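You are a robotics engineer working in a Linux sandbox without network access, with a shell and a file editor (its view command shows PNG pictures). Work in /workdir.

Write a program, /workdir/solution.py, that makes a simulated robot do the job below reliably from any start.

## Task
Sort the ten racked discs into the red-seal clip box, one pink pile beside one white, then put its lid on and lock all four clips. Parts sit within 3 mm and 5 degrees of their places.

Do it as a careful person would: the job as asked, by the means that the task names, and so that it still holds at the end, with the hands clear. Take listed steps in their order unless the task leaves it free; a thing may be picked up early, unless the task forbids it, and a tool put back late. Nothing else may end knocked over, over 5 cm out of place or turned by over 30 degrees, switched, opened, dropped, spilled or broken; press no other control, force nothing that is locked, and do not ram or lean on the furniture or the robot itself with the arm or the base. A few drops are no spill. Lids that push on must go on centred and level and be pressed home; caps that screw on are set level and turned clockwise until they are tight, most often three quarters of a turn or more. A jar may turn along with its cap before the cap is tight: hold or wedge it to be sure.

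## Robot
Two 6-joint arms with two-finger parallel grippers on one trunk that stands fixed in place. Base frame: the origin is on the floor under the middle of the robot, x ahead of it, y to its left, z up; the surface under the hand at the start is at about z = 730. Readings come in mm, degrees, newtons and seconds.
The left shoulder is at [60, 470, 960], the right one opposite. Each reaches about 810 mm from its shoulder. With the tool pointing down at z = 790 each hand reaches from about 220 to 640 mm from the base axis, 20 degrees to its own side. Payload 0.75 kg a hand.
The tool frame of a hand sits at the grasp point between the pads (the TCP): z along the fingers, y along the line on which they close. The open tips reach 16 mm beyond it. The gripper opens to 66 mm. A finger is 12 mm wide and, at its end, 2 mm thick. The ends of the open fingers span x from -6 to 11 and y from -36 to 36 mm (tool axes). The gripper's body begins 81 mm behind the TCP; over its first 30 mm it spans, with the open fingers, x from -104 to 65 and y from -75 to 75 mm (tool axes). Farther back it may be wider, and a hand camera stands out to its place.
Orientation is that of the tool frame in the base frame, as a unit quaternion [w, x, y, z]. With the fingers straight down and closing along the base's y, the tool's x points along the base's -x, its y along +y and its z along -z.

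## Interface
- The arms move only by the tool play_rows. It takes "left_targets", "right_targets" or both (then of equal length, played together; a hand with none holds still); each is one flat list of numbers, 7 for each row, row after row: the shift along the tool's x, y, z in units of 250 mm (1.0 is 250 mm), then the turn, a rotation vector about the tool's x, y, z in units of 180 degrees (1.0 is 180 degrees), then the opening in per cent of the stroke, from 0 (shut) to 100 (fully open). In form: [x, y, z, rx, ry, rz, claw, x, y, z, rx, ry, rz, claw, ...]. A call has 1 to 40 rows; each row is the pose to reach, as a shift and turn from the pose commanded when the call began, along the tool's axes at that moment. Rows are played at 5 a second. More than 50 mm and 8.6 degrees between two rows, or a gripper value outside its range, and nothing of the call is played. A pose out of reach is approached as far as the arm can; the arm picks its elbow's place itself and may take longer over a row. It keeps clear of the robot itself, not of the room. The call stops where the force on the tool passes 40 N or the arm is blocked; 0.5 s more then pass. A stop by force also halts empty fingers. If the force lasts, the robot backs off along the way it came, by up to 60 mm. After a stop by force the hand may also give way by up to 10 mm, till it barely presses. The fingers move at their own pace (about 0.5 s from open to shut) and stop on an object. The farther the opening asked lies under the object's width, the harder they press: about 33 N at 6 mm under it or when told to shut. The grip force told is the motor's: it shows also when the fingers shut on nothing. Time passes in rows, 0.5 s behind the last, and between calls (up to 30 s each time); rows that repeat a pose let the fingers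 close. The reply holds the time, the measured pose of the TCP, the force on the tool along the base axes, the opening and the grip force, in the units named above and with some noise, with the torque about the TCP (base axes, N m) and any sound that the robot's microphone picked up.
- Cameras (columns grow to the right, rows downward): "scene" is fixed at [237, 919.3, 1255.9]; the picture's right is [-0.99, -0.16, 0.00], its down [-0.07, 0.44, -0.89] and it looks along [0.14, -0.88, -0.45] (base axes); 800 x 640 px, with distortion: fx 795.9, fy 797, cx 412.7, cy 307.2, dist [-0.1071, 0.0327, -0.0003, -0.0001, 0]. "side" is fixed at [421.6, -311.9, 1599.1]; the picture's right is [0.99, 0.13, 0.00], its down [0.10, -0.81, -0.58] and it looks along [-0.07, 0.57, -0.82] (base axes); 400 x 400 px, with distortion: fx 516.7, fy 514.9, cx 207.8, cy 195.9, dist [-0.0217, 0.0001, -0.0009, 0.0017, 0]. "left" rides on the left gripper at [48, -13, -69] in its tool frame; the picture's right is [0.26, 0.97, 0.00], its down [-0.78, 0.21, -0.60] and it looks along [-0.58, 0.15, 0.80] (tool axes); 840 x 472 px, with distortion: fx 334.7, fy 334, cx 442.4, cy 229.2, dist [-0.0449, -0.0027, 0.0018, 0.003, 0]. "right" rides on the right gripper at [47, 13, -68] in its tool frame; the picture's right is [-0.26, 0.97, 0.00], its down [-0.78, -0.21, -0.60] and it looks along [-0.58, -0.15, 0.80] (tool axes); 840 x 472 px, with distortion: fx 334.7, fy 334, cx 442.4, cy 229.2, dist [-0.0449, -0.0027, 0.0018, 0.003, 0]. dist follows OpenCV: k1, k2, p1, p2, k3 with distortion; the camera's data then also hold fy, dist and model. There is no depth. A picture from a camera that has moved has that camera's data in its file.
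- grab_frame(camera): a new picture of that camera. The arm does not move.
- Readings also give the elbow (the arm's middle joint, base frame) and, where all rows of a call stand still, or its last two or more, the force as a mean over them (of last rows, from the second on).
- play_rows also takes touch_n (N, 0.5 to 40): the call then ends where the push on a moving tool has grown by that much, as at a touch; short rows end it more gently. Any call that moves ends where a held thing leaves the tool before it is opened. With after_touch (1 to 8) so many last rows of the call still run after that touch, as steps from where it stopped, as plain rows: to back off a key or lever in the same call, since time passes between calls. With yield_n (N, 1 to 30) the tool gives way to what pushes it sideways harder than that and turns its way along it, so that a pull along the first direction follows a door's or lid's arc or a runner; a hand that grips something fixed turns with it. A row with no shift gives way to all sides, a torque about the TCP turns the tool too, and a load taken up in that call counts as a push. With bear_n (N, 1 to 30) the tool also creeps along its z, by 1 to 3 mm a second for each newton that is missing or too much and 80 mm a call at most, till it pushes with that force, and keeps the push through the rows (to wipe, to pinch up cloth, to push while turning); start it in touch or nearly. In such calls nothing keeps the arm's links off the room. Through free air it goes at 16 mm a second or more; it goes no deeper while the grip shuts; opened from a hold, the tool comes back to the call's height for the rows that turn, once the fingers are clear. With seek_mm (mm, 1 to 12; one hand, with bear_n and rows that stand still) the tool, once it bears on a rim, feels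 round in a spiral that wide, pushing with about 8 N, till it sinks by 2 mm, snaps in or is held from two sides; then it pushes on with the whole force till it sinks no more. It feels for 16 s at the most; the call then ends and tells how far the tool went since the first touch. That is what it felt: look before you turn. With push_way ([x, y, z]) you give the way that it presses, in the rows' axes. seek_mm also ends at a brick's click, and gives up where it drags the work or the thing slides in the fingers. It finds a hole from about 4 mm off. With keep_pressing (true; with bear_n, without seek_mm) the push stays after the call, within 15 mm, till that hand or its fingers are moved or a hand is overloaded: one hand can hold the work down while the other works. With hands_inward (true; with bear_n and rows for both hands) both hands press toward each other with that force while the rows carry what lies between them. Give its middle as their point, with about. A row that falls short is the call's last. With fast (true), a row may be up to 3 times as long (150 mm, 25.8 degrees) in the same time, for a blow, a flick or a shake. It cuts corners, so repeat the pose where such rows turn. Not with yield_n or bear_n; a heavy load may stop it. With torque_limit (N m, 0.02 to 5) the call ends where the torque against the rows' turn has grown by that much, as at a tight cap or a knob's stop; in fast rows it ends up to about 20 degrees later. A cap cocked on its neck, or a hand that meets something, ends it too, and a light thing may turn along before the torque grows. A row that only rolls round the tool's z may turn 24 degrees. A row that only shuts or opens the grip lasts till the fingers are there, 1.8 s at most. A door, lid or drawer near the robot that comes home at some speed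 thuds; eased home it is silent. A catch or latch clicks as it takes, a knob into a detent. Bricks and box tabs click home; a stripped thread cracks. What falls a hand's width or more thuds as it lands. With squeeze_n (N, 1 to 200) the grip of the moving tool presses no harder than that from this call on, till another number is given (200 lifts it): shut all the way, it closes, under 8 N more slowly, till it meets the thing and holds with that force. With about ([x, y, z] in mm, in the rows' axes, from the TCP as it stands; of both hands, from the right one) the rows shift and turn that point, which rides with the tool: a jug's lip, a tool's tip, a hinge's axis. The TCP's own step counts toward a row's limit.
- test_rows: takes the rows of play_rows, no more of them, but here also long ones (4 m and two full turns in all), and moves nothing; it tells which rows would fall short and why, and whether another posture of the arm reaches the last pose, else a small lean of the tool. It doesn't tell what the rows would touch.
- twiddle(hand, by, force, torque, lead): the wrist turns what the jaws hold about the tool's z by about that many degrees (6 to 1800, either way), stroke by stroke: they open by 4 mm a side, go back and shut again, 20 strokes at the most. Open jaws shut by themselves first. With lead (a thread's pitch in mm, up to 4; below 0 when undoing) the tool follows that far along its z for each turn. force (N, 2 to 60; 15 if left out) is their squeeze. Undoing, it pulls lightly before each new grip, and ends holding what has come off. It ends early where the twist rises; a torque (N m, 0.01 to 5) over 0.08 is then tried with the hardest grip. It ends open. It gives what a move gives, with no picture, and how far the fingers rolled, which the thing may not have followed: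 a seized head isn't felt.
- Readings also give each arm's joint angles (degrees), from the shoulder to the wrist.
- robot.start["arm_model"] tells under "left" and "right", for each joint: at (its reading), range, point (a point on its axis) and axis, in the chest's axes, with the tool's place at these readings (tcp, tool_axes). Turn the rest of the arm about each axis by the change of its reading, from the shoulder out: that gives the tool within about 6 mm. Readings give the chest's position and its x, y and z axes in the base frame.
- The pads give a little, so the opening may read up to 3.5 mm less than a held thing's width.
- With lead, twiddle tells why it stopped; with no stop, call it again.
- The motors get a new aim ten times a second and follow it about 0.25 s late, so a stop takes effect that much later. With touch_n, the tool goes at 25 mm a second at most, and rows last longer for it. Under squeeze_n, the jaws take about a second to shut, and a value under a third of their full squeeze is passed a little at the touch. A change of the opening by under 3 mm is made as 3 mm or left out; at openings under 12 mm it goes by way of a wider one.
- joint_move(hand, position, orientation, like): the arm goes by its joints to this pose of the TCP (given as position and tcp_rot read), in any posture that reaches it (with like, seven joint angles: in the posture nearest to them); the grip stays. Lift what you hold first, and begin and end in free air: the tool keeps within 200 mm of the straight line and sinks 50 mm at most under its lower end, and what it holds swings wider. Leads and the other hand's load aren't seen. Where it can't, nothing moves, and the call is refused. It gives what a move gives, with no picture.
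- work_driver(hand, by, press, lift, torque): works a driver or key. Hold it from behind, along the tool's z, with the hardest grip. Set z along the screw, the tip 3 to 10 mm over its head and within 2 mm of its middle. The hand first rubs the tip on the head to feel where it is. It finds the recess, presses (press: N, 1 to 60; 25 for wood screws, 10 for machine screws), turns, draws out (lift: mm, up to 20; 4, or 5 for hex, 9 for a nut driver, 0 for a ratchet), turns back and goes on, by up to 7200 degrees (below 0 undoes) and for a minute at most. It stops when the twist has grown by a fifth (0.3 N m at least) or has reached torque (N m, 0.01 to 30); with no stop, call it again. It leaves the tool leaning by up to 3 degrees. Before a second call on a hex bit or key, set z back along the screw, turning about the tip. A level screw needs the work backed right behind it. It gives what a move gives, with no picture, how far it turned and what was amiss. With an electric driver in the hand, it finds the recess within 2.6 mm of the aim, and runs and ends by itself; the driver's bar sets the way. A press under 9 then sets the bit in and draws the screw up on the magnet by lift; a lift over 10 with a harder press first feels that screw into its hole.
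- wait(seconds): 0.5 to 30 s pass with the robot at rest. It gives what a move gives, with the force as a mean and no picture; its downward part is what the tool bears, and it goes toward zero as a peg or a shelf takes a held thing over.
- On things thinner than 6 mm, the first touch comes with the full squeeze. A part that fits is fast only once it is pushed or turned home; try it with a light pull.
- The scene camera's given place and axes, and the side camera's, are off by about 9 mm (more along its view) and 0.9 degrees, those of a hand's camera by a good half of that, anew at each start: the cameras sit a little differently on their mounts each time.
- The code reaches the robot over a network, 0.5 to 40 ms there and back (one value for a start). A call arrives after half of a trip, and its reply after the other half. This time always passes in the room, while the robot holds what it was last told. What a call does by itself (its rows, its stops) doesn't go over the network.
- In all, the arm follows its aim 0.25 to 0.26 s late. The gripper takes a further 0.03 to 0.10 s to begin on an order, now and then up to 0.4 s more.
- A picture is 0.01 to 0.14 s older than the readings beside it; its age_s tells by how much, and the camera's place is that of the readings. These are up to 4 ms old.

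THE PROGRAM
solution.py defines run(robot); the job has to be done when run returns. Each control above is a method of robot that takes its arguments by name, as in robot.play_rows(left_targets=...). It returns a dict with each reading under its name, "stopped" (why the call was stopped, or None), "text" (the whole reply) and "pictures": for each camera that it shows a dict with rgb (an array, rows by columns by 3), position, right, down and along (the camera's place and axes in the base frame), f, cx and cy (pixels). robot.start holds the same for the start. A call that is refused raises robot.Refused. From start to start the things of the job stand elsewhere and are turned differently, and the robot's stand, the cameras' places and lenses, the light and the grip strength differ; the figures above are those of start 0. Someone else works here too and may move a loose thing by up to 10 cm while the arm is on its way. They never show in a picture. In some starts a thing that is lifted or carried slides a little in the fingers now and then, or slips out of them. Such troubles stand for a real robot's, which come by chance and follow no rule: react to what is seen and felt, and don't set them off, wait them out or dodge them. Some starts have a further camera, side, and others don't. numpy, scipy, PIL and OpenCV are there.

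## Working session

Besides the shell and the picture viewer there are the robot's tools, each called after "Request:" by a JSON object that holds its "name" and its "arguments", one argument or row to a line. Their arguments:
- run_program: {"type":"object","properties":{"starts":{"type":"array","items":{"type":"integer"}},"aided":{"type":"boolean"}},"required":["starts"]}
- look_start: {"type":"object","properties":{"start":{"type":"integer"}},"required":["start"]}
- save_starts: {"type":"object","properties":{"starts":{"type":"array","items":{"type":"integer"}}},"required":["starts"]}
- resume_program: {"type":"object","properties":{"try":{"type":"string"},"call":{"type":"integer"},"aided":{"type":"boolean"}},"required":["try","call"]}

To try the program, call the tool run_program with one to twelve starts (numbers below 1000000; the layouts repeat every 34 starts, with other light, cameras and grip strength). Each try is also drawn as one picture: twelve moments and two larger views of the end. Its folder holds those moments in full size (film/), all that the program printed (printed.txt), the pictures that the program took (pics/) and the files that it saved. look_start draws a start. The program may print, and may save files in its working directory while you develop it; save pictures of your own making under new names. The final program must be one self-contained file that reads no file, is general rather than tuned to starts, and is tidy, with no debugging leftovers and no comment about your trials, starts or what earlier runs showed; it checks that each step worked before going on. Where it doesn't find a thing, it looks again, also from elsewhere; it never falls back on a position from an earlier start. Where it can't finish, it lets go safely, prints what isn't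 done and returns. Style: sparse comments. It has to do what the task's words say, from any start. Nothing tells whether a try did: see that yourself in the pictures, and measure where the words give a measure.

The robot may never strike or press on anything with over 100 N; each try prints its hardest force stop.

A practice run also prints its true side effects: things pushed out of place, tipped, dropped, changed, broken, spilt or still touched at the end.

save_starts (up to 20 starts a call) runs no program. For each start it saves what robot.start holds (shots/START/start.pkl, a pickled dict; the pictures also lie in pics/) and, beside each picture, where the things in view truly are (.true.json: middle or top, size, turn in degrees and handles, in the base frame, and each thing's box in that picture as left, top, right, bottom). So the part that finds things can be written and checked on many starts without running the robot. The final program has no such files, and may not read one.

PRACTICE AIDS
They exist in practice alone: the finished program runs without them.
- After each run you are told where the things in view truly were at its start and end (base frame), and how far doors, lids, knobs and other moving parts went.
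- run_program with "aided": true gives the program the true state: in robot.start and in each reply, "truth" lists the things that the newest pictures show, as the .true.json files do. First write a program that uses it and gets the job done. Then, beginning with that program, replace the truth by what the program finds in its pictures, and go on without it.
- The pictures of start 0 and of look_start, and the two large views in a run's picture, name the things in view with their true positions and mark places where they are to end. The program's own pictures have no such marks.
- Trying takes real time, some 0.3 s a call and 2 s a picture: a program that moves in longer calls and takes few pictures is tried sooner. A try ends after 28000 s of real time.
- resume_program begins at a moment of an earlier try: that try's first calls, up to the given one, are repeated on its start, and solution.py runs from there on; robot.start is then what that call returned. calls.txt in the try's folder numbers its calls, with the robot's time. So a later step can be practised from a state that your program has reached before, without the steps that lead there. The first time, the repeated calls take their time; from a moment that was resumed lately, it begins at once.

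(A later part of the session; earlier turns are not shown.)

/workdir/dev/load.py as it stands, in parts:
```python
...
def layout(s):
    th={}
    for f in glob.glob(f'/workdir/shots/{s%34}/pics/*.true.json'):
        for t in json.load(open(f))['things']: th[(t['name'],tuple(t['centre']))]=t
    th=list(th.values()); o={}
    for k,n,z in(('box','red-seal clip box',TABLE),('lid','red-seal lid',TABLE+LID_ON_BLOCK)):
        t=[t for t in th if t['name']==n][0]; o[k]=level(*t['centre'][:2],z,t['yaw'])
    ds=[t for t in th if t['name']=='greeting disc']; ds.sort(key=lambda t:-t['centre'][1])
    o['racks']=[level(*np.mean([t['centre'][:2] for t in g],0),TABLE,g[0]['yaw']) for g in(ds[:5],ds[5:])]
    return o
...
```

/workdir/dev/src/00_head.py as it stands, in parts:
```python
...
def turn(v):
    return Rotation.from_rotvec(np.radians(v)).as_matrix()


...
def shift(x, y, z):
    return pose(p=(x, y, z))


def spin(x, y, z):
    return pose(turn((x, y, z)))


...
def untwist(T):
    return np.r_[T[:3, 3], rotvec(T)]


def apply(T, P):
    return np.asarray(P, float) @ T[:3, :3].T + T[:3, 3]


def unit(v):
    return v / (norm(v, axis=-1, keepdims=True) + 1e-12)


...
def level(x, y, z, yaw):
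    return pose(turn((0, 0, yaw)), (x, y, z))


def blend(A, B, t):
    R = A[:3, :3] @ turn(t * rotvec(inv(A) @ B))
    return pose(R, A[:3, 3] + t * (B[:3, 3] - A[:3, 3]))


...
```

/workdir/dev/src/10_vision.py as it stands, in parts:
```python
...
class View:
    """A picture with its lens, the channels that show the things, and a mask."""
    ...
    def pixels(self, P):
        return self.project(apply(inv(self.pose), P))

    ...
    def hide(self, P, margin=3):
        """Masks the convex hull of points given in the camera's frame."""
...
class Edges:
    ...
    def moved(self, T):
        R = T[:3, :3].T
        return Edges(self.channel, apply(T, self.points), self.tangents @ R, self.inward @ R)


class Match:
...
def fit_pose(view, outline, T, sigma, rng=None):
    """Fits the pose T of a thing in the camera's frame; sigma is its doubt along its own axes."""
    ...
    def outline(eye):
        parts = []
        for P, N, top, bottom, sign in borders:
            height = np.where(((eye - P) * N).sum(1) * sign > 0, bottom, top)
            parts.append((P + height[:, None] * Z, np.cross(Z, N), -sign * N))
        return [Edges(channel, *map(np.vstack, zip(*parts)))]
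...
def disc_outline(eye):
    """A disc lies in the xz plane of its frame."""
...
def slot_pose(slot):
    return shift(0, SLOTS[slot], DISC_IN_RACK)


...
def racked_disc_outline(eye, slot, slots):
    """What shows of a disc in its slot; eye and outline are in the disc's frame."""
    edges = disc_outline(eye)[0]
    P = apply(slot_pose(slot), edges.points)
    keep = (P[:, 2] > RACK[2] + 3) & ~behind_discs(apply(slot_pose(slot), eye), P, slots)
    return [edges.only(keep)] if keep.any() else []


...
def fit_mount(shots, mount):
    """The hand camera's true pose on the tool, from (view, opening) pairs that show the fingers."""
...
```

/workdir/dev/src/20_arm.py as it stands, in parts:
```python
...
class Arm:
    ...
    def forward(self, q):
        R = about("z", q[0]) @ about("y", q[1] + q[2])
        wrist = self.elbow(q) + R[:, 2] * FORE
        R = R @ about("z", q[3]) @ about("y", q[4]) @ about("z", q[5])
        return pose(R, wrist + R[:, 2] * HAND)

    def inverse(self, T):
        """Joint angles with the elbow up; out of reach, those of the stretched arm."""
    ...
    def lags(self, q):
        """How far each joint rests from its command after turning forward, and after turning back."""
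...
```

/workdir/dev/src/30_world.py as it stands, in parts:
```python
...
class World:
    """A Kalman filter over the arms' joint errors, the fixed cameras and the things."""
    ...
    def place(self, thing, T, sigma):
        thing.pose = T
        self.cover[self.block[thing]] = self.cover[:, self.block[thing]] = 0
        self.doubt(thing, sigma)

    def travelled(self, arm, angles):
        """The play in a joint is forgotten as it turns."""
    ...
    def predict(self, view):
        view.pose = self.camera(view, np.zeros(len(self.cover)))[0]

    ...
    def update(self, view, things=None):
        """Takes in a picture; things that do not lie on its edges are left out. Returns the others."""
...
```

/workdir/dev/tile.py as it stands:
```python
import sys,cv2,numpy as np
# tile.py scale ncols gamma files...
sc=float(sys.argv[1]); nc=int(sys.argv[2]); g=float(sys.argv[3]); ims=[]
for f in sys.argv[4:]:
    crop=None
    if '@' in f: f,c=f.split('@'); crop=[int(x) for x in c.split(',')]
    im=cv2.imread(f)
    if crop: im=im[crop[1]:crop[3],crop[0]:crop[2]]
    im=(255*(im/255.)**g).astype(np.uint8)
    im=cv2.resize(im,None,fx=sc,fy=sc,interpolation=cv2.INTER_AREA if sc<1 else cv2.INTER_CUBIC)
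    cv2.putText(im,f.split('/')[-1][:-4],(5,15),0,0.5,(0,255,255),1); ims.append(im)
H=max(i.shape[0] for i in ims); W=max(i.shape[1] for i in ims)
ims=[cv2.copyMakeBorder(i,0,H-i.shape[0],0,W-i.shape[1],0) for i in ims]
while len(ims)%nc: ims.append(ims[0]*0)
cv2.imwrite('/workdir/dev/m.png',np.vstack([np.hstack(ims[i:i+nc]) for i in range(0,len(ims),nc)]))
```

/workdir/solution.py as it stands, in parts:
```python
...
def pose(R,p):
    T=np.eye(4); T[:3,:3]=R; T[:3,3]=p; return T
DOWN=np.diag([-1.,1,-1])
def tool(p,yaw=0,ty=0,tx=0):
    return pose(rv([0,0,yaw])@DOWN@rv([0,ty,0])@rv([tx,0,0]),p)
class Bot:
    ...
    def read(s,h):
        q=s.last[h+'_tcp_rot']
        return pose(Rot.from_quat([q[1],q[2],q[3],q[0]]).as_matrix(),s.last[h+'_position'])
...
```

```bash
cd /workdir/dev/src && cat > 50_robot.py <<'E'


# ------------------------------------------------------- moving and looking

class Body:
    """Moves the arms and takes pictures, keeping the world estimate up to date."""

    def __init__(self, robot):
        self.robot = robot
        self.arms = {side: Arm(side, robot.start) for side in SIDES}
        self.world = World(self.arms)
        self.reply = robot.start

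    def take(self, reply):
        self.reply = reply
        for arm in self.arms.values():
            before = arm.joints
            arm.read(reply)
            self.world.travelled(arm, arm.joints - before)

    def send(self, commands, openings, **options):
        """Plays joint commands, given per arm. Returns why the call was stopped, if it was."""
        rows = {arm.side + "_targets": arm.rows(commands[arm], openings[arm]) for arm in commands}
        self.take(self.robot.play_rows(**rows, **options))
        stopped = self.reply["stopped"]
        for arm in commands:
            arm.command, arm.asked = commands[arm][-1], openings[arm][-1]
            if stopped:
                arm.command, arm.in_step = arm.joints - arm.lags(arm.joints).mean(0), False
        return stopped

    def resync(self, arm):
        """In free air, gives an absolute command, so that later rows start from a known pose."""
        command = arm.joints - arm.lags(arm.joints).mean(0)
        T = arm.forward(command)
        x, y, z, w = Rotation.from_matrix(T[:3, :3]).as_quat().tolist()
        try:
            self.take(self.robot.joint_move(hand=arm.side, position=T[:3, 3].tolist(), orientation=[w, x, y, z]))
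        except self.robot.Refused:
            return
        arm.command, arm.in_step = command, True

    def follow(self, arm, path, opening=None, rest=1, **options):
        """Leads an arm along a path of readings."""
        commands = arm.commands(path)
        commands = dense(arm, [arm.command] + commands) + commands[-1:] * rest
        opening = arm.asked if opening is None else opening
        for i in range(0, len(commands), 40):
            part = commands[i:i + 40]
            stopped = self.send({arm: part}, {arm: [opening] * len(part)}, **options)
            if stopped:
                return stopped
        return None

    def straight(self, arm, goal, step=12.0, **options):
        """Moves the tool straight to a true pose, step mm a row."""
        start = arm.tool
        length, angle = gap(start, goal)
        n = int(max(1, np.ceil(length / step), np.ceil(angle / min(6, step / 2))))
        return self.follow(arm, [arm.aim(blend(start, goal, i / n)) for i in range(1, n + 1)], **options)

    def nudge(self, arm, goal, within=0.6, tries=3):
        """Brings the tool to a true pose nearby, in free air, learning the joints' lag on the way."""
        for _ in range(tries):
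            before, wanted = arm.joints, arm.aim(goal)
            if norm(apply(arm.tool, TIP) - apply(goal, TIP)) < within and gap(arm.tool, goal)[1] < 0.6:
                return
            if self.straight(arm, goal, 6, rest=2):
                return
            miss = np.clip(arm.joints - wanted, -0.6, 0.6) * (abs(wanted - before) > 0.03)
            share = np.where(wanted > before, [[0.8], [0.2]], [[0.2], [0.8]])
            arm.trim = np.clip(arm.trim + share * miss, -1.2, 1.2)

    def grip(self, arm, opening, rows=3, **options):
        self.send({arm: [arm.command] * rows}, {arm: [opening] * rows}, **options)

    def picture(self, name):
        view = View(name, self.robot.grab_frame(camera=name)["pictures"][name])
        if name in SIDES:
            arm = self.arms[name]
            arm.joints = arm.inverse(view.given @ inv(arm.given_mount))
            for hull, sign in itertools.product(FINGER_HULLS, (1, -1)):
                view.hide(apply(inv(arm.mount), (hull + arm.opening / 2 * Y) * (1, sign, 1)))
        self.world.predict(view)
        return view


def dense(arm, commands):
    """Fills in commands so that no row is too long; the first is left out."""
    out = []
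    for a, b in zip(commands, commands[1:]):
        length, angle = gap(arm.forward(a), arm.forward(b))
        n = int(max(1, np.ceil(length / 44), np.ceil(angle / 7.8)))
        out += [b] if n == 1 else dense(arm, [a + (b - a) * i / n for i in range(n + 1)])
    return out


def joint_path(arm, a, b, step=36.0):
    middle = arm.forward((a + b) / 2)
    length, angle = np.add(gap(arm.forward(a), middle), gap(middle, arm.forward(b)))
    n = int(max(2, np.ceil(length / step), np.ceil(angle / 6.5), np.ceil(abs(b - a).max() / 9)))
    return [a + (b - a) * i / n for i in range(1, n + 1)]
E
cd /workdir && cat > dev/aid.py <<'E'
import pickle,time
np.set_printoptions(precision=1,suppress=True,linewidth=170)
def truth(rep):
    t=rep['truth']; return t['things'] if isinstance(t,dict) else t
def mark(view,world,name,things=None,extra=()):
    im=(255*(np.clip(view.rgb[:,:,::-1],0,255)/255.)**.7).astype(np.uint8).copy()
    E=[e.moved(t.pose) for t in (world.things if things is None else things) if t.pose is not None for e in t.outline(apply(inv(t.pose),view.pose[:3,3]))]
    for col,es in(((0,255,0),[e.points for e in E]),((0,255,255),extra)):
      for P in es:
        for p in view.pixels(P):
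            if abs(p).max()<2000: cv2.circle(im,(int(p[0]*16),int(p[1]*16)),10,col,-1,cv2.LINE_AA,4)
    cv2.imwrite(name+'.png',im)
class Aided(Body):
    def init_truth(s):
        th=truth(s.robot.start); w=s.world
        for t,n in((w.box,'red-seal clip box'),(w.lid,'red-seal lid')):
            a=[a for a in th if a['name']==n][0]; w.place(t,level(*a['centre'][:2],a['centre'][2]+2.25 if t is w.lid else TABLE,a['yaw']),RESTING)
        ds=sorted([t for t in th if t['name']=='greeting disc'],key=lambda t:-t['centre'][1])
        if len(ds)==10:
          for r,g in zip(w.racks,(ds[:5],ds[5:])): w.place(r,level(*np.mean([t['centre'][:2] for t in g],0),TABLE,g[0]['yaw']),RESTING)
    def swing(s,arm,T,**k): return s.follow(arm,joint_path(arm,arm.joints,arm.aim(T)),**k)
    def look(s,arm,things=None,tag=None):
        v=s.picture(arm.side); b=arm.tool; got=s.world.update(v,things)
        if tag: mark(v,s.world,tag); print(tag,[(t.kind,t.count,round(t.share,2)) for t in s.world.things if t.visible],'corr',arm.tool[:3,3]-b[:3,3])
        return v
    def calibrate(s,arm):
        sg=1 if arm.side=='left' else -1
        s.resync(arm); s.swing(arm,shift(380,sg*300,1050)@DOWN@spin(0,-35,0))
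        shots=[]
        for op in(22,44,66):
            s.grip(arm,op,4); shots.append((View(arm.side,s.robot.grab_frame(camera=arm.side)['pictures'][arm.side]),arm.opening))
        arm.mount,sh=fit_mount(shots,arm.given_mount); print('mount',untwist(inv(arm.given_mount)@arm.mount),sh)
        b=s.world.box.pose[:3,3]
        for k,(yaw,tilt,back) in enumerate(((0,15,0),(-60*sg,0,60),(50*sg,15,60))):
            R=spin(0,0,yaw)@DOWN@spin(0,tilt,0); a=unit((arm.shoulder-b)*(1,1,0)); R=pose(turn(20*np.cross(Z,a)))@R
            T=pose(R[:3,:3],b+a*80+(20,0,210)); s.swing(arm,T,rest=2); s.look(arm,None,f'cal{arm.side}{k}')
        print(arm.error)
    def park(s,arm): s.swing(arm,shift(330,(1 if arm.side=='left' else -1)*420,1020)@DOWN)
def okq(arm,T):
    q=arm.inverse(T); return (q>JOINT_LOW).all() and (q<JOINT_HIGH).all()
def grip_pose(D,depth,flip,phi=0): return D@spin(0,0,180*flip)@spin(0,phi,0)@shift(0,0,DISC_R-depth)@DOWN@shift(*-TIP)
E
cat > dev/e3.py <<'E'
def run(robot):
    b=Aided(robot); b.init_truth(); w=b.world; arm=b.arms['left']
    b.resync(b.arms['right']); b.park(b.arms['right']); b.calibrate(arm)
    rack=w.racks[0]; depth=11
    for n,(slot,end,theta,az,op) in enumerate(((0,1,40,0,12),(1,1,25,0,12),(2,-1,30,0,12),(3,-1,20,0,30),(4,1,50,0,30))):
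        D=rack.pose@slot_pose(slot)
        flip=min((0,1),key=lambda f:abs(arm.inverse(grip_pose(D,depth,f))[5]))
        G=grip_pose(D,depth,flip); b.straight(arm,shift(0,0,max(0,900-arm.tool[2,3]))@arm.tool,30)
        b.swing(arm,shift(0,0,70)@G,opening=26,rest=2); b.look(arm,None,f'd{n}a')
        for k,up in enumerate((25,0)):
            G=grip_pose(D if k else rack.pose@slot_pose(slot),depth,flip); b.straight(arm,shift(0,0,up)@G,8); b.nudge(arm,shift(0,0,up)@G)
            v=b.look(arm,None,f'd{n}b{k}')
            T,sh,cnt,sd=fit_pose(v,lambda e:racked_disc_outline(e,slot,rack.slots),inv(v.pose)@rack.pose@slot_pose(slot),(2,1.5,.5,2,.01,1),w.rng)
            D=v.pose@T; print('  disc',untwist(inv(rack.pose@slot_pose(slot))@D),sh,cnt,sd,'tool err',untwist(inv(shift(0,0,up)@grip_pose(D,depth,flip))@arm.tool))
        b.nudge(arm,grip_pose(D,depth,flip),0.8)
        b.grip(arm,0,4); print('  grip',arm.opening,b.reply['left_grasp_force'])
        b.straight(arm,shift(0,0,30)@arm.tool,6); b.straight(arm,shift(0,0,60)@arm.tool,20,rest=2); rack.slots.remove(slot)
        H=shift(*TIP+(0,0,DISC_R-depth))
        B=w.box.pose; s=np.sign(B[:3,0]@(B[:3,3]-arm.shoulder))
        def goal(up):
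            B=w.box.pose@spin(0,0,0 if s>0 else 180)
            F=B@shift(end*37,0,BOX_FLOOR+4+up)@spin(0,0,az+90)@shift(0,-DISC_R,0)@spin(-theta,0,0)@shift(0,0,DISC_R)
            return min((F@spin(0,0,180*f)@DOWN@inv(H) for f in(0,1)),key=lambda T:abs(arm.inverse(T)[5]))
        b.swing(arm,goal(95),rest=2)
        for k,up in enumerate((30,0)):
            b.straight(arm,goal(up),12); b.nudge(arm,goal(up)); v=b.look(arm)
            T,sh,cnt,sd=fit_pose(v,disc_outline,inv(arm.mount)@H,(3,.7,3,3,.01,2),w.rng); H=arm.mount@T
            mark(v,w,f'd{n}c{k}',extra=[apply(arm.tool@H,disc_outline(inv(T)[:3,3])[0].points)])
            print('  held',untwist(H),sh,cnt,sd,'box',w.box.count,w.box.share,'err',untwist(inv(goal(up))@arm.tool))
        b.nudge(arm,goal(0)); print('  final err',untwist(inv(goal(0))@arm.tool))
        r=robot.grab_frame(camera='scene'); near=lambda r:[(np.round(apply(inv(w.box.pose@spin(0,0,0 if s>0 else 180)),t['centre']),1),t['tilt']) for t in truth(r) if t['name']=='greeting disc' and norm(np.subtract(t['centre'],w.box.pose[:3,3]))<90]
        print('  before',near(r))
        b.grip(arm,op,2); b.straight(arm,arm.tool@shift(0,0,-25),12); b.straight(arm,shift(0,0,70)@arm.tool,25,opening=40,rest=2)
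        print('  after',near(robot.grab_frame(camera='scene'))); b.look(arm,None,f'd{n}e')
E
cat > dev/mk.sh <<'E'
#!/bin/bash
cd /workdir; cat dev/src/*.py dev/aid.py dev/$1.py > solution.py
E
chmod +x dev/mk.sh; dev/mk.sh e3
```

```text
(no output)
```

Request:
{"name": "run_program", "arguments": {
  "starts": [9],
  "aided": true
}}

```text
start 9: the program ran to its end; ended at 237 s after 200 calls; force stops 0; side effects: none; picture: runs/006_start9/film.png
truly, at the start (base frame, mm): red-seal clip box middle [338.0, 102.0, 760.0], turned -42.0 degrees; greeting disc middle [340.0, 297.0, 775.0], turned -67.0 degrees; greeting disc middle [373.0, 311.0, 775.0], turned -67.0 degrees; greeting disc middle [406.0, 325.0, 775.0], turned -67.0 degrees; greeting disc middle [439.0, 339.0, 775.0], turned -67.0 degrees; greeting disc middle [473.0, 353.0, 775.0], turned -67.0 degrees; greeting disc middle [228.0, -94.0, 775.0], turned -99.0 degrees; greeting disc middle [263.0, -100.0, 775.0], turned -99.0 degrees; greeting disc middle [299.0, -106.0, 775.0], turned -99.0 degrees; greeting disc middle [334.0, -112.0, 775.0], turned -99.0 degrees; greeting disc middle [370.0, -118.0, 775.0], turned -99.0 degrees; red-seal lid middle [493.0, 10.0, 776.0], turned -111.0 degrees; red lid four-dot clip middle [433.0, 33.0, 780.0], turned to 0.0 degrees (shut 90.0, open 0.0); red lid one-dot clip middle [460.0, -76.0, 780.0], turned to 0.0 degrees (shut 90.0, open 0.0); disc rack middle [299.0, -106.0, 744.0], turned -99.0 degrees; lid block middle [493.0, 10.0, 752.0], turned -111.0 degrees
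truly, at the end (base frame, mm): red-seal clip box middle [342.0, 99.0, 760.0], turned -42.0 degrees; greeting disc middle [369.0, 76.0, 733.0], turned -140.0 degrees; greeting disc middle [367.0, 73.0, 735.0], turned -140.0 degrees; greeting disc middle [316.0, 123.0, 733.0], turned -140.0 degrees; greeting disc middle [316.0, 122.0, 735.0], turned -139.0 degrees; greeting disc middle [368.0, 76.0, 736.0], turned -140.0 degrees; greeting disc middle [228.0, -94.0, 775.0], turned -99.0 degrees; greeting disc middle [263.0, -100.0, 775.0], turned -99.0 degrees; greeting disc middle [299.0, -106.0, 775.0], turned -99.0 degrees; greeting disc middle [334.0, -112.0, 775.0], turned -99.0 degrees; greeting disc middle [370.0, -118.0, 775.0], turned -99.0 degrees; red-seal lid middle [493.0, 10.0, 776.0], turned -111.0 degrees; red lid four-dot clip middle [433.0, 33.0, 780.0], turned to 0.0 degrees (shut 90.0, open 0.0); red lid three-dot clip middle [526.0, 96.0, 780.0], turned to 0.0 degrees (shut 90.0, open 0.0); lid block middle [493.0, 10.0, 752.0], turned -111.0 degrees; red lid one-dot clip middle [460.0, -76.0, 780.0], turned to 0.0 degrees (shut 90.0, open 0.0)
truly, parts that move: red lid four-dot clip turns from 90 (shut) to 0 (open) degrees: 0 at the start, 0 to 0 on the way, 0 at the end; red lid one-dot clip turns from 90 (shut) to 0 (open) degrees: 0 at the start, 0 to 0 on the way, 0 at the end; red lid three-dot clip turns from 90 (shut) to 0 (open) degrees: 0 at the start, 0 to 0 on the way, 0 at the end
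('lid', 5, 0.25)] corr [1.1 0.6 0.2]
d3b0 [('rack', 32, 0.68), ('rack', 1, 0.5), ('box', 14, 0.67), ('lid', 7, 0.32)] corr [ 0.4 -0.6 -0.7]
  disc [-0.  -1.6 -0.1  0.9  0.   0.1] 0.5862068965517241 17 [0.5 0.2 0.5 0.4 0.  0.2] tool err [-0.5  1.7  0.4  0.8 -0.4 -0.5]
d3b1 [('rack', 23, 0.66), ('rack', 0, 0.0), ('box', 1, 0.17), ('lid', 0, 0.0)] corr [ 0.3 -0.2 -0.4]
  disc [ 0.1 -1.6 -0.1  1.   0.  -0. ] 0.7241379310344828 21 [0.3 0.1 0.5 0.3 0.  0.2] tool err [ 0.7  0.7  0.3 -0.5  0.2  0.2]
  grip 0.3 29.2
  held [ 1.8  0.  40.5 -0.   0.   0. ] 0.92 23 [0.4 0.4 2.6 0.3 0.  0.4] box 48 0.5393258426966292 err [-1.2 -3.3  0.5  0.3 -0.1  0. ]
  held [ 1.8  0.1 40.5 -0.1 -0.   0. ] 0.92 23 [0.4 0.4 2.6 0.3 0.  0.4] box 45 0.5555555555555556 err [ 0.5 -1.4  0.8 -0.2  0.4  0.2]
  final err [-0.3  0.7 -0.7 -0.1  0.1 -0.1]
  before [(array([37.4,  2.7,  3. ]), 180), (array([37.8, -0.8,  5. ]), 180), (array([-33.5,   3.1,   3. ]), 180), (array([-13. ,   2.4,  41. ]), 110)]
  after [(array([37.4,  2.7,  3. ]), 180), (array([37.8, -0.8,  5. ]), 180), (array([-33.5,   3.1,   3. ]), 180), (array([-32.8,   2.3,   5. ]), 180)]
d3e [('rack', 43, 0.8), ('box', 85, 0.73), ('lid', 87, 0.77)] corr [0.  0.2 0.3]
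d4a [('rack', 48, 0.77), ('rack', 0, 0.0), ('box', 25, 0.61)] corr [0.5 1.2 0.2]
d4b0 [('rack', 35, 0.6), ('rack', 0, 0.0), ('box', 3, 0.25)] corr [ 0.3 -0.1  0.5]
  disc [-0.4 -0.4 -0.1  0.4  0.  -0.3] 0.896551724137931 26 [0.3 0.1 0.4 0.3 0.  0.2] tool err [ 0.2 -0.1 -0.6  0.4 -0.2 -0.2]
d4b1 [('rack', 35, 0.74), ('rack', 2, 0.29), ('box', 0, 0.0)] corr [ 0.4 -0.3  0.4]
  disc [ 0.4 -0.8 -0.  -0.2 -0.   0.4] 0.6896551724137931 20 [0.4 0.2 0.4 0.4 0.  0.3] tool err [ 1.7 -0.8 -0.9 -0.8 -0.1  0.8]
  grip 0.3 29.3
  held [ 2.8 -0.3 41.3 -0.8 -0.  -0. ] 0.96 24 [0.5 0.3 2.7 0.2 0.  0.4] box 19 0.3877551020408163 err [-0.8  0.5 -0.1 -1.2  0.  -0.1]
  held [ 2.6 -0.3 41.2 -0.8 -0.  -0.1] 0.84 21 [0.5 0.3 2.7 0.2 0.  0.4] box 27 0.5192307692307693 err [ 1.4  0.4 -0.3 -0.5  0.2 -0.2]
  final err [-0.4 -0.2 -0.   0.3 -0.2  0.2]
  before [(array([38.6,  2.5,  3. ]), 180), (array([39.1, -1.1,  5. ]), 180), (array([-32.3,   2.9,   3. ]), 180), (array([-31.6,   2.2,   5. ]), 180), (array([45.6,  2. , 31. ]), 139)]
  after [(array([38.6,  2.5,  3. ]), 180), (array([39.1, -1.1,  5. ]), 180), (array([-32.3,   2.9,   3. ]), 180), (array([-31.6,   2.2,   5. ]), 180), (array([37.8,  1.8,  6. ]), 180)]
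d4e [('rack', 26, 0.62), ('box', 30, 0.62), ('lid', 66, 0.71)] corr [-0.7  0.6  1.1]
```

```bash
cd /workdir/runs/006_start9 && head -48 printed.txt | cut -c1-190; python3 /workdir/dev/tile.py 0.66 3 1 d0b1.png d0c1.png d0e.png d2c1.png d4c1.png d4e.png
```

```text
mount [-2.1 -2.3 -4.8  0.8  0.1  0.1] 0.7723577235772358
calleft0 [('rack', 11, 0.55), ('rack', 22, 0.73), ('box', 137, 0.94), ('lid', 53, 0.87)] corr [-0.   2.3  3.3]
calleft1 [('rack', 6, 0.67), ('rack', 29, 0.6), ('box', 97, 0.83), ('lid', 125, 0.9)] corr [-0.5 -0.9  0.5]
calleft2 [('rack', 29, 0.64), ('box', 139, 0.93), ('lid', 79, 0.77)] corr [-0.9  0.5 -0.7]
[ 1.8 -0.2  0.1 -3.8  1.3 -3.7 -0.   0.   0.   0.   0.1 -0.1]
d0a [('rack', 52, 0.85), ('box', 4, 0.33), ('lid', 96, 0.81)] corr [ 1.8 -0.7 -0.4]
d0b0 [('rack', 37, 0.79), ('box', 6, 0.38), ('lid', 65, 0.74)] corr [ 0.7 -0.5 -0.3]
  disc [-1.  -0.3 -0.  -0.   0.  -0. ] 0.6896551724137931 20 [0.6 0.2 0.5 0.5 0.  0.3] tool err [-1.   0.5  0.3 -0.2 -0.1  0. ]
d0b1 [('rack', 30, 0.68), ('box', 4, 0.24), ('lid', 30, 0.68)] corr [ 0.1 -0.1 -0.2]
  disc [-1.1 -0.2 -0.1  0.  -0.   0.1] 0.6206896551724138 18 [0.5 0.2 0.5 0.4 0.  0.3] tool err [ 0.5 -0.3 -0.4  0.   0.2  0. ]
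  grip 0.3 29.8
  held [ 0.2 -0.9 42.1  0.1  0.  -0.5] 0.8333333333333334 20 [0.5 0.3 2.7 0.3 0.  0.4] box 24 0.5106382978723404 err [-4.1 -1.6  0.3 -0.  -0.1 -0.3]
  held [-0.1 -0.9 42.   0.   0.  -0.5] 0.9130434782608695 21 [0.5 0.3 2.7 0.3 0.  0.4] box 18 0.35294117647058826 err [-0.7  0.5 -1.1 -0.4  0.1 -0.3]
  final err [-0.6  0.1 -0.  -0.  -0.2  0.3]
  before [(array([49.3,  1.8, 34. ]), 129)]
  after [(array([35.8,  1.9,  3. ]), 180)]
d0e [('rack', 38, 0.72), ('box', 41, 0.66), ('lid', 70, 0.7)] corr [-2.1  1.5 -0. ]
d1a [('rack', 52, 0.83), ('lid', 65, 0.72)] corr [ 0.8  0.6 -0.9]
d1b0 [('rack', 39, 0.8), ('lid', 53, 0.77)] corr [ 0.  -0.  -0.3]
  disc [-1.1 -0.5 -0.1 -0.5  0.   0.1] 0.6551724137931034 19 [0.6 0.3 0.5 0.6 0.  0.3] tool err [ 0.4 -0.5  1.  -0.8  0.3 -0.1]
d1b1 [('rack', 39, 0.81), ('lid', 21, 0.64)] corr [ 0.1  0.2 -0.4]
  disc [-0.8 -0.5 -0.1 -0.2  0.   0.1] 0.7586206896551724 22 [0.5 0.2 0.5 0.5 0.  0.2] tool err [ 1.7 -1.2  0.8  0.1  0.2 -0. ]
  grip 0.3 29.1
  held [ 1.3 -0.5 41.7  1.   0.  -0.3] 0.84 21 [0.5 0.4 2.6 0.4 0.  0.5] box 33 0.6 err [-1.1 -3.5  0.2  1.4  0.4 -0.3]
  held [ 1.2 -0.6 41.9  0.7  0.  -0.3] 0.64 16 [0.5 0.4 2.6 0.3 0.  0.5] box 17 0.3469387755102041 err [ 0.4 -3.  -0.   0.   0.2 -0.1]
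  final err [-1.3  0.6 -0.4 -0.2 -0.1  0.5]
  before [(array([35.9,  2.7,  3. ]), 180), (array([57.6, -0.7, 39. ]), 115)]
  after [(array([35.9,  2.7,  3. ]), 180), (array([36.4, -0.9,  5. ]), 180)]
d1e [('rack', 41, 0.73), ('box', 61, 0.81), ('lid', 55, 0.57)] corr [-1.4  0.7  0.8]
d2a [('rack', 51, 0.84), ('lid', 47, 0.81)] corr [ 1.3  0.9 -1. ]
d2b0 [('rack', 32, 0.65), ('box', 1, 0.11), ('lid', 47, 0.77)] corr [ 0.3 -0.3 -0.4]
  disc [-0.6 -0.7 -0.  -0.1 -0.   0.1] 0.6896551724137931 20 [0.5 0.3 0.5 0.6 0.  0.3] tool err [ 0.2 -0.   0.3 -0.1 -0.   0.1]
d2b1 [('rack', 33, 0.82), ('rack', 0, 0.0), ('box', 6, 0.67), ('lid', 18, 0.75)] corr [ 0.3 -0.  -0.1]
  disc [-0.6 -0.9 -0.1 -0.   0.   0.1] 0.7586206896551724 22 [0.5 0.2 0.5 0.4 0.  0.2] tool err [ 0.2  0.2  0.1 -0.1 -0.1 -0.5]
  grip 0.3 29.5
  held [ 1.5 -0.6 41.8  1.2  0.  -1. ] 1.0 25 [0.4 0.4 2.6 0.3 0.  0.4] box 47 0.5340909090909091 err [-1.9 -1.   0.8  0.8 -0.4 -0.7]
  held [ 1.6 -0.6 41.9  1.2  0.  -1.1] 0.8 20 [0.4 0.4 2.5 0.3 0.  0.4] box 39 0.4431818181818182 err [ 0.3 -0.7 -0.4 -0.5  0.   0.3]
  final err [-0.3  0.6 -0.   0.1  0.3 -0.2]
  before [(array([34.9,  2.9,  3. ]), 180), (array([35.4, -0.6,  5. ]), 180), (array([-18.3,   2.8,  38. ]), 120)]
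  after [(array([37.7,  2.8,  3. ]), 180), (array([38.2, -0.8,  5. ]), 180), (array([-33.1,   3.1,   3. ]), 180)]
d2e [('rack', 48, 0.74), ('box', 73, 0.7), ('lid', 70, 0.67)] corr [-1.2 -0.2  0.2]
d3a [('rack', 37, 0.54), ('rack', 5, 0.31), ('box', 19, 0.51), ('lid', 5, 0.25)] corr [1.1 0.6 0.2]
d3b0 [('rack', 32, 0.68), ('rack', 1, 0.5), ('box', 14, 0.67), ('lid', 7, 0.32)] corr [ 0.4 -0.6 -0.7]
  disc [-0.  -1.6 -0.1  0.9  0.   0.1] 0.5862068965517241 17 [0.5 0.2 0.5 0.4 0.  0.2] tool err [-0.5  1.7  0.4  0.8 -0.4 -0.5]
d3b1 [('rack', 23, 0.66), ('rack', 0, 0.0), ('box', 1, 0.17), ('lid', 0, 0.0)] corr [ 0.3 -0.2 -0.4]
  disc [ 0.1 -1.6 -0.1  1.   0.  -0. ] 0.7241379310344828 21 [0.3 0.1 0.5 0.3 0.  0.2] tool err [ 0.7  0.7  0.3 -0.5  0.2  0.2]
  grip 0.3 29.2
  held [ 1.8  0.  40.5 -0.   0.   0. ] 0.92 23 [0.4 0.4 2.6 0.3 0.  0.4] box 48 0.5393258426966292 err [-1.2 -3.3  0.5  0.3 -0.1  0. ]
```

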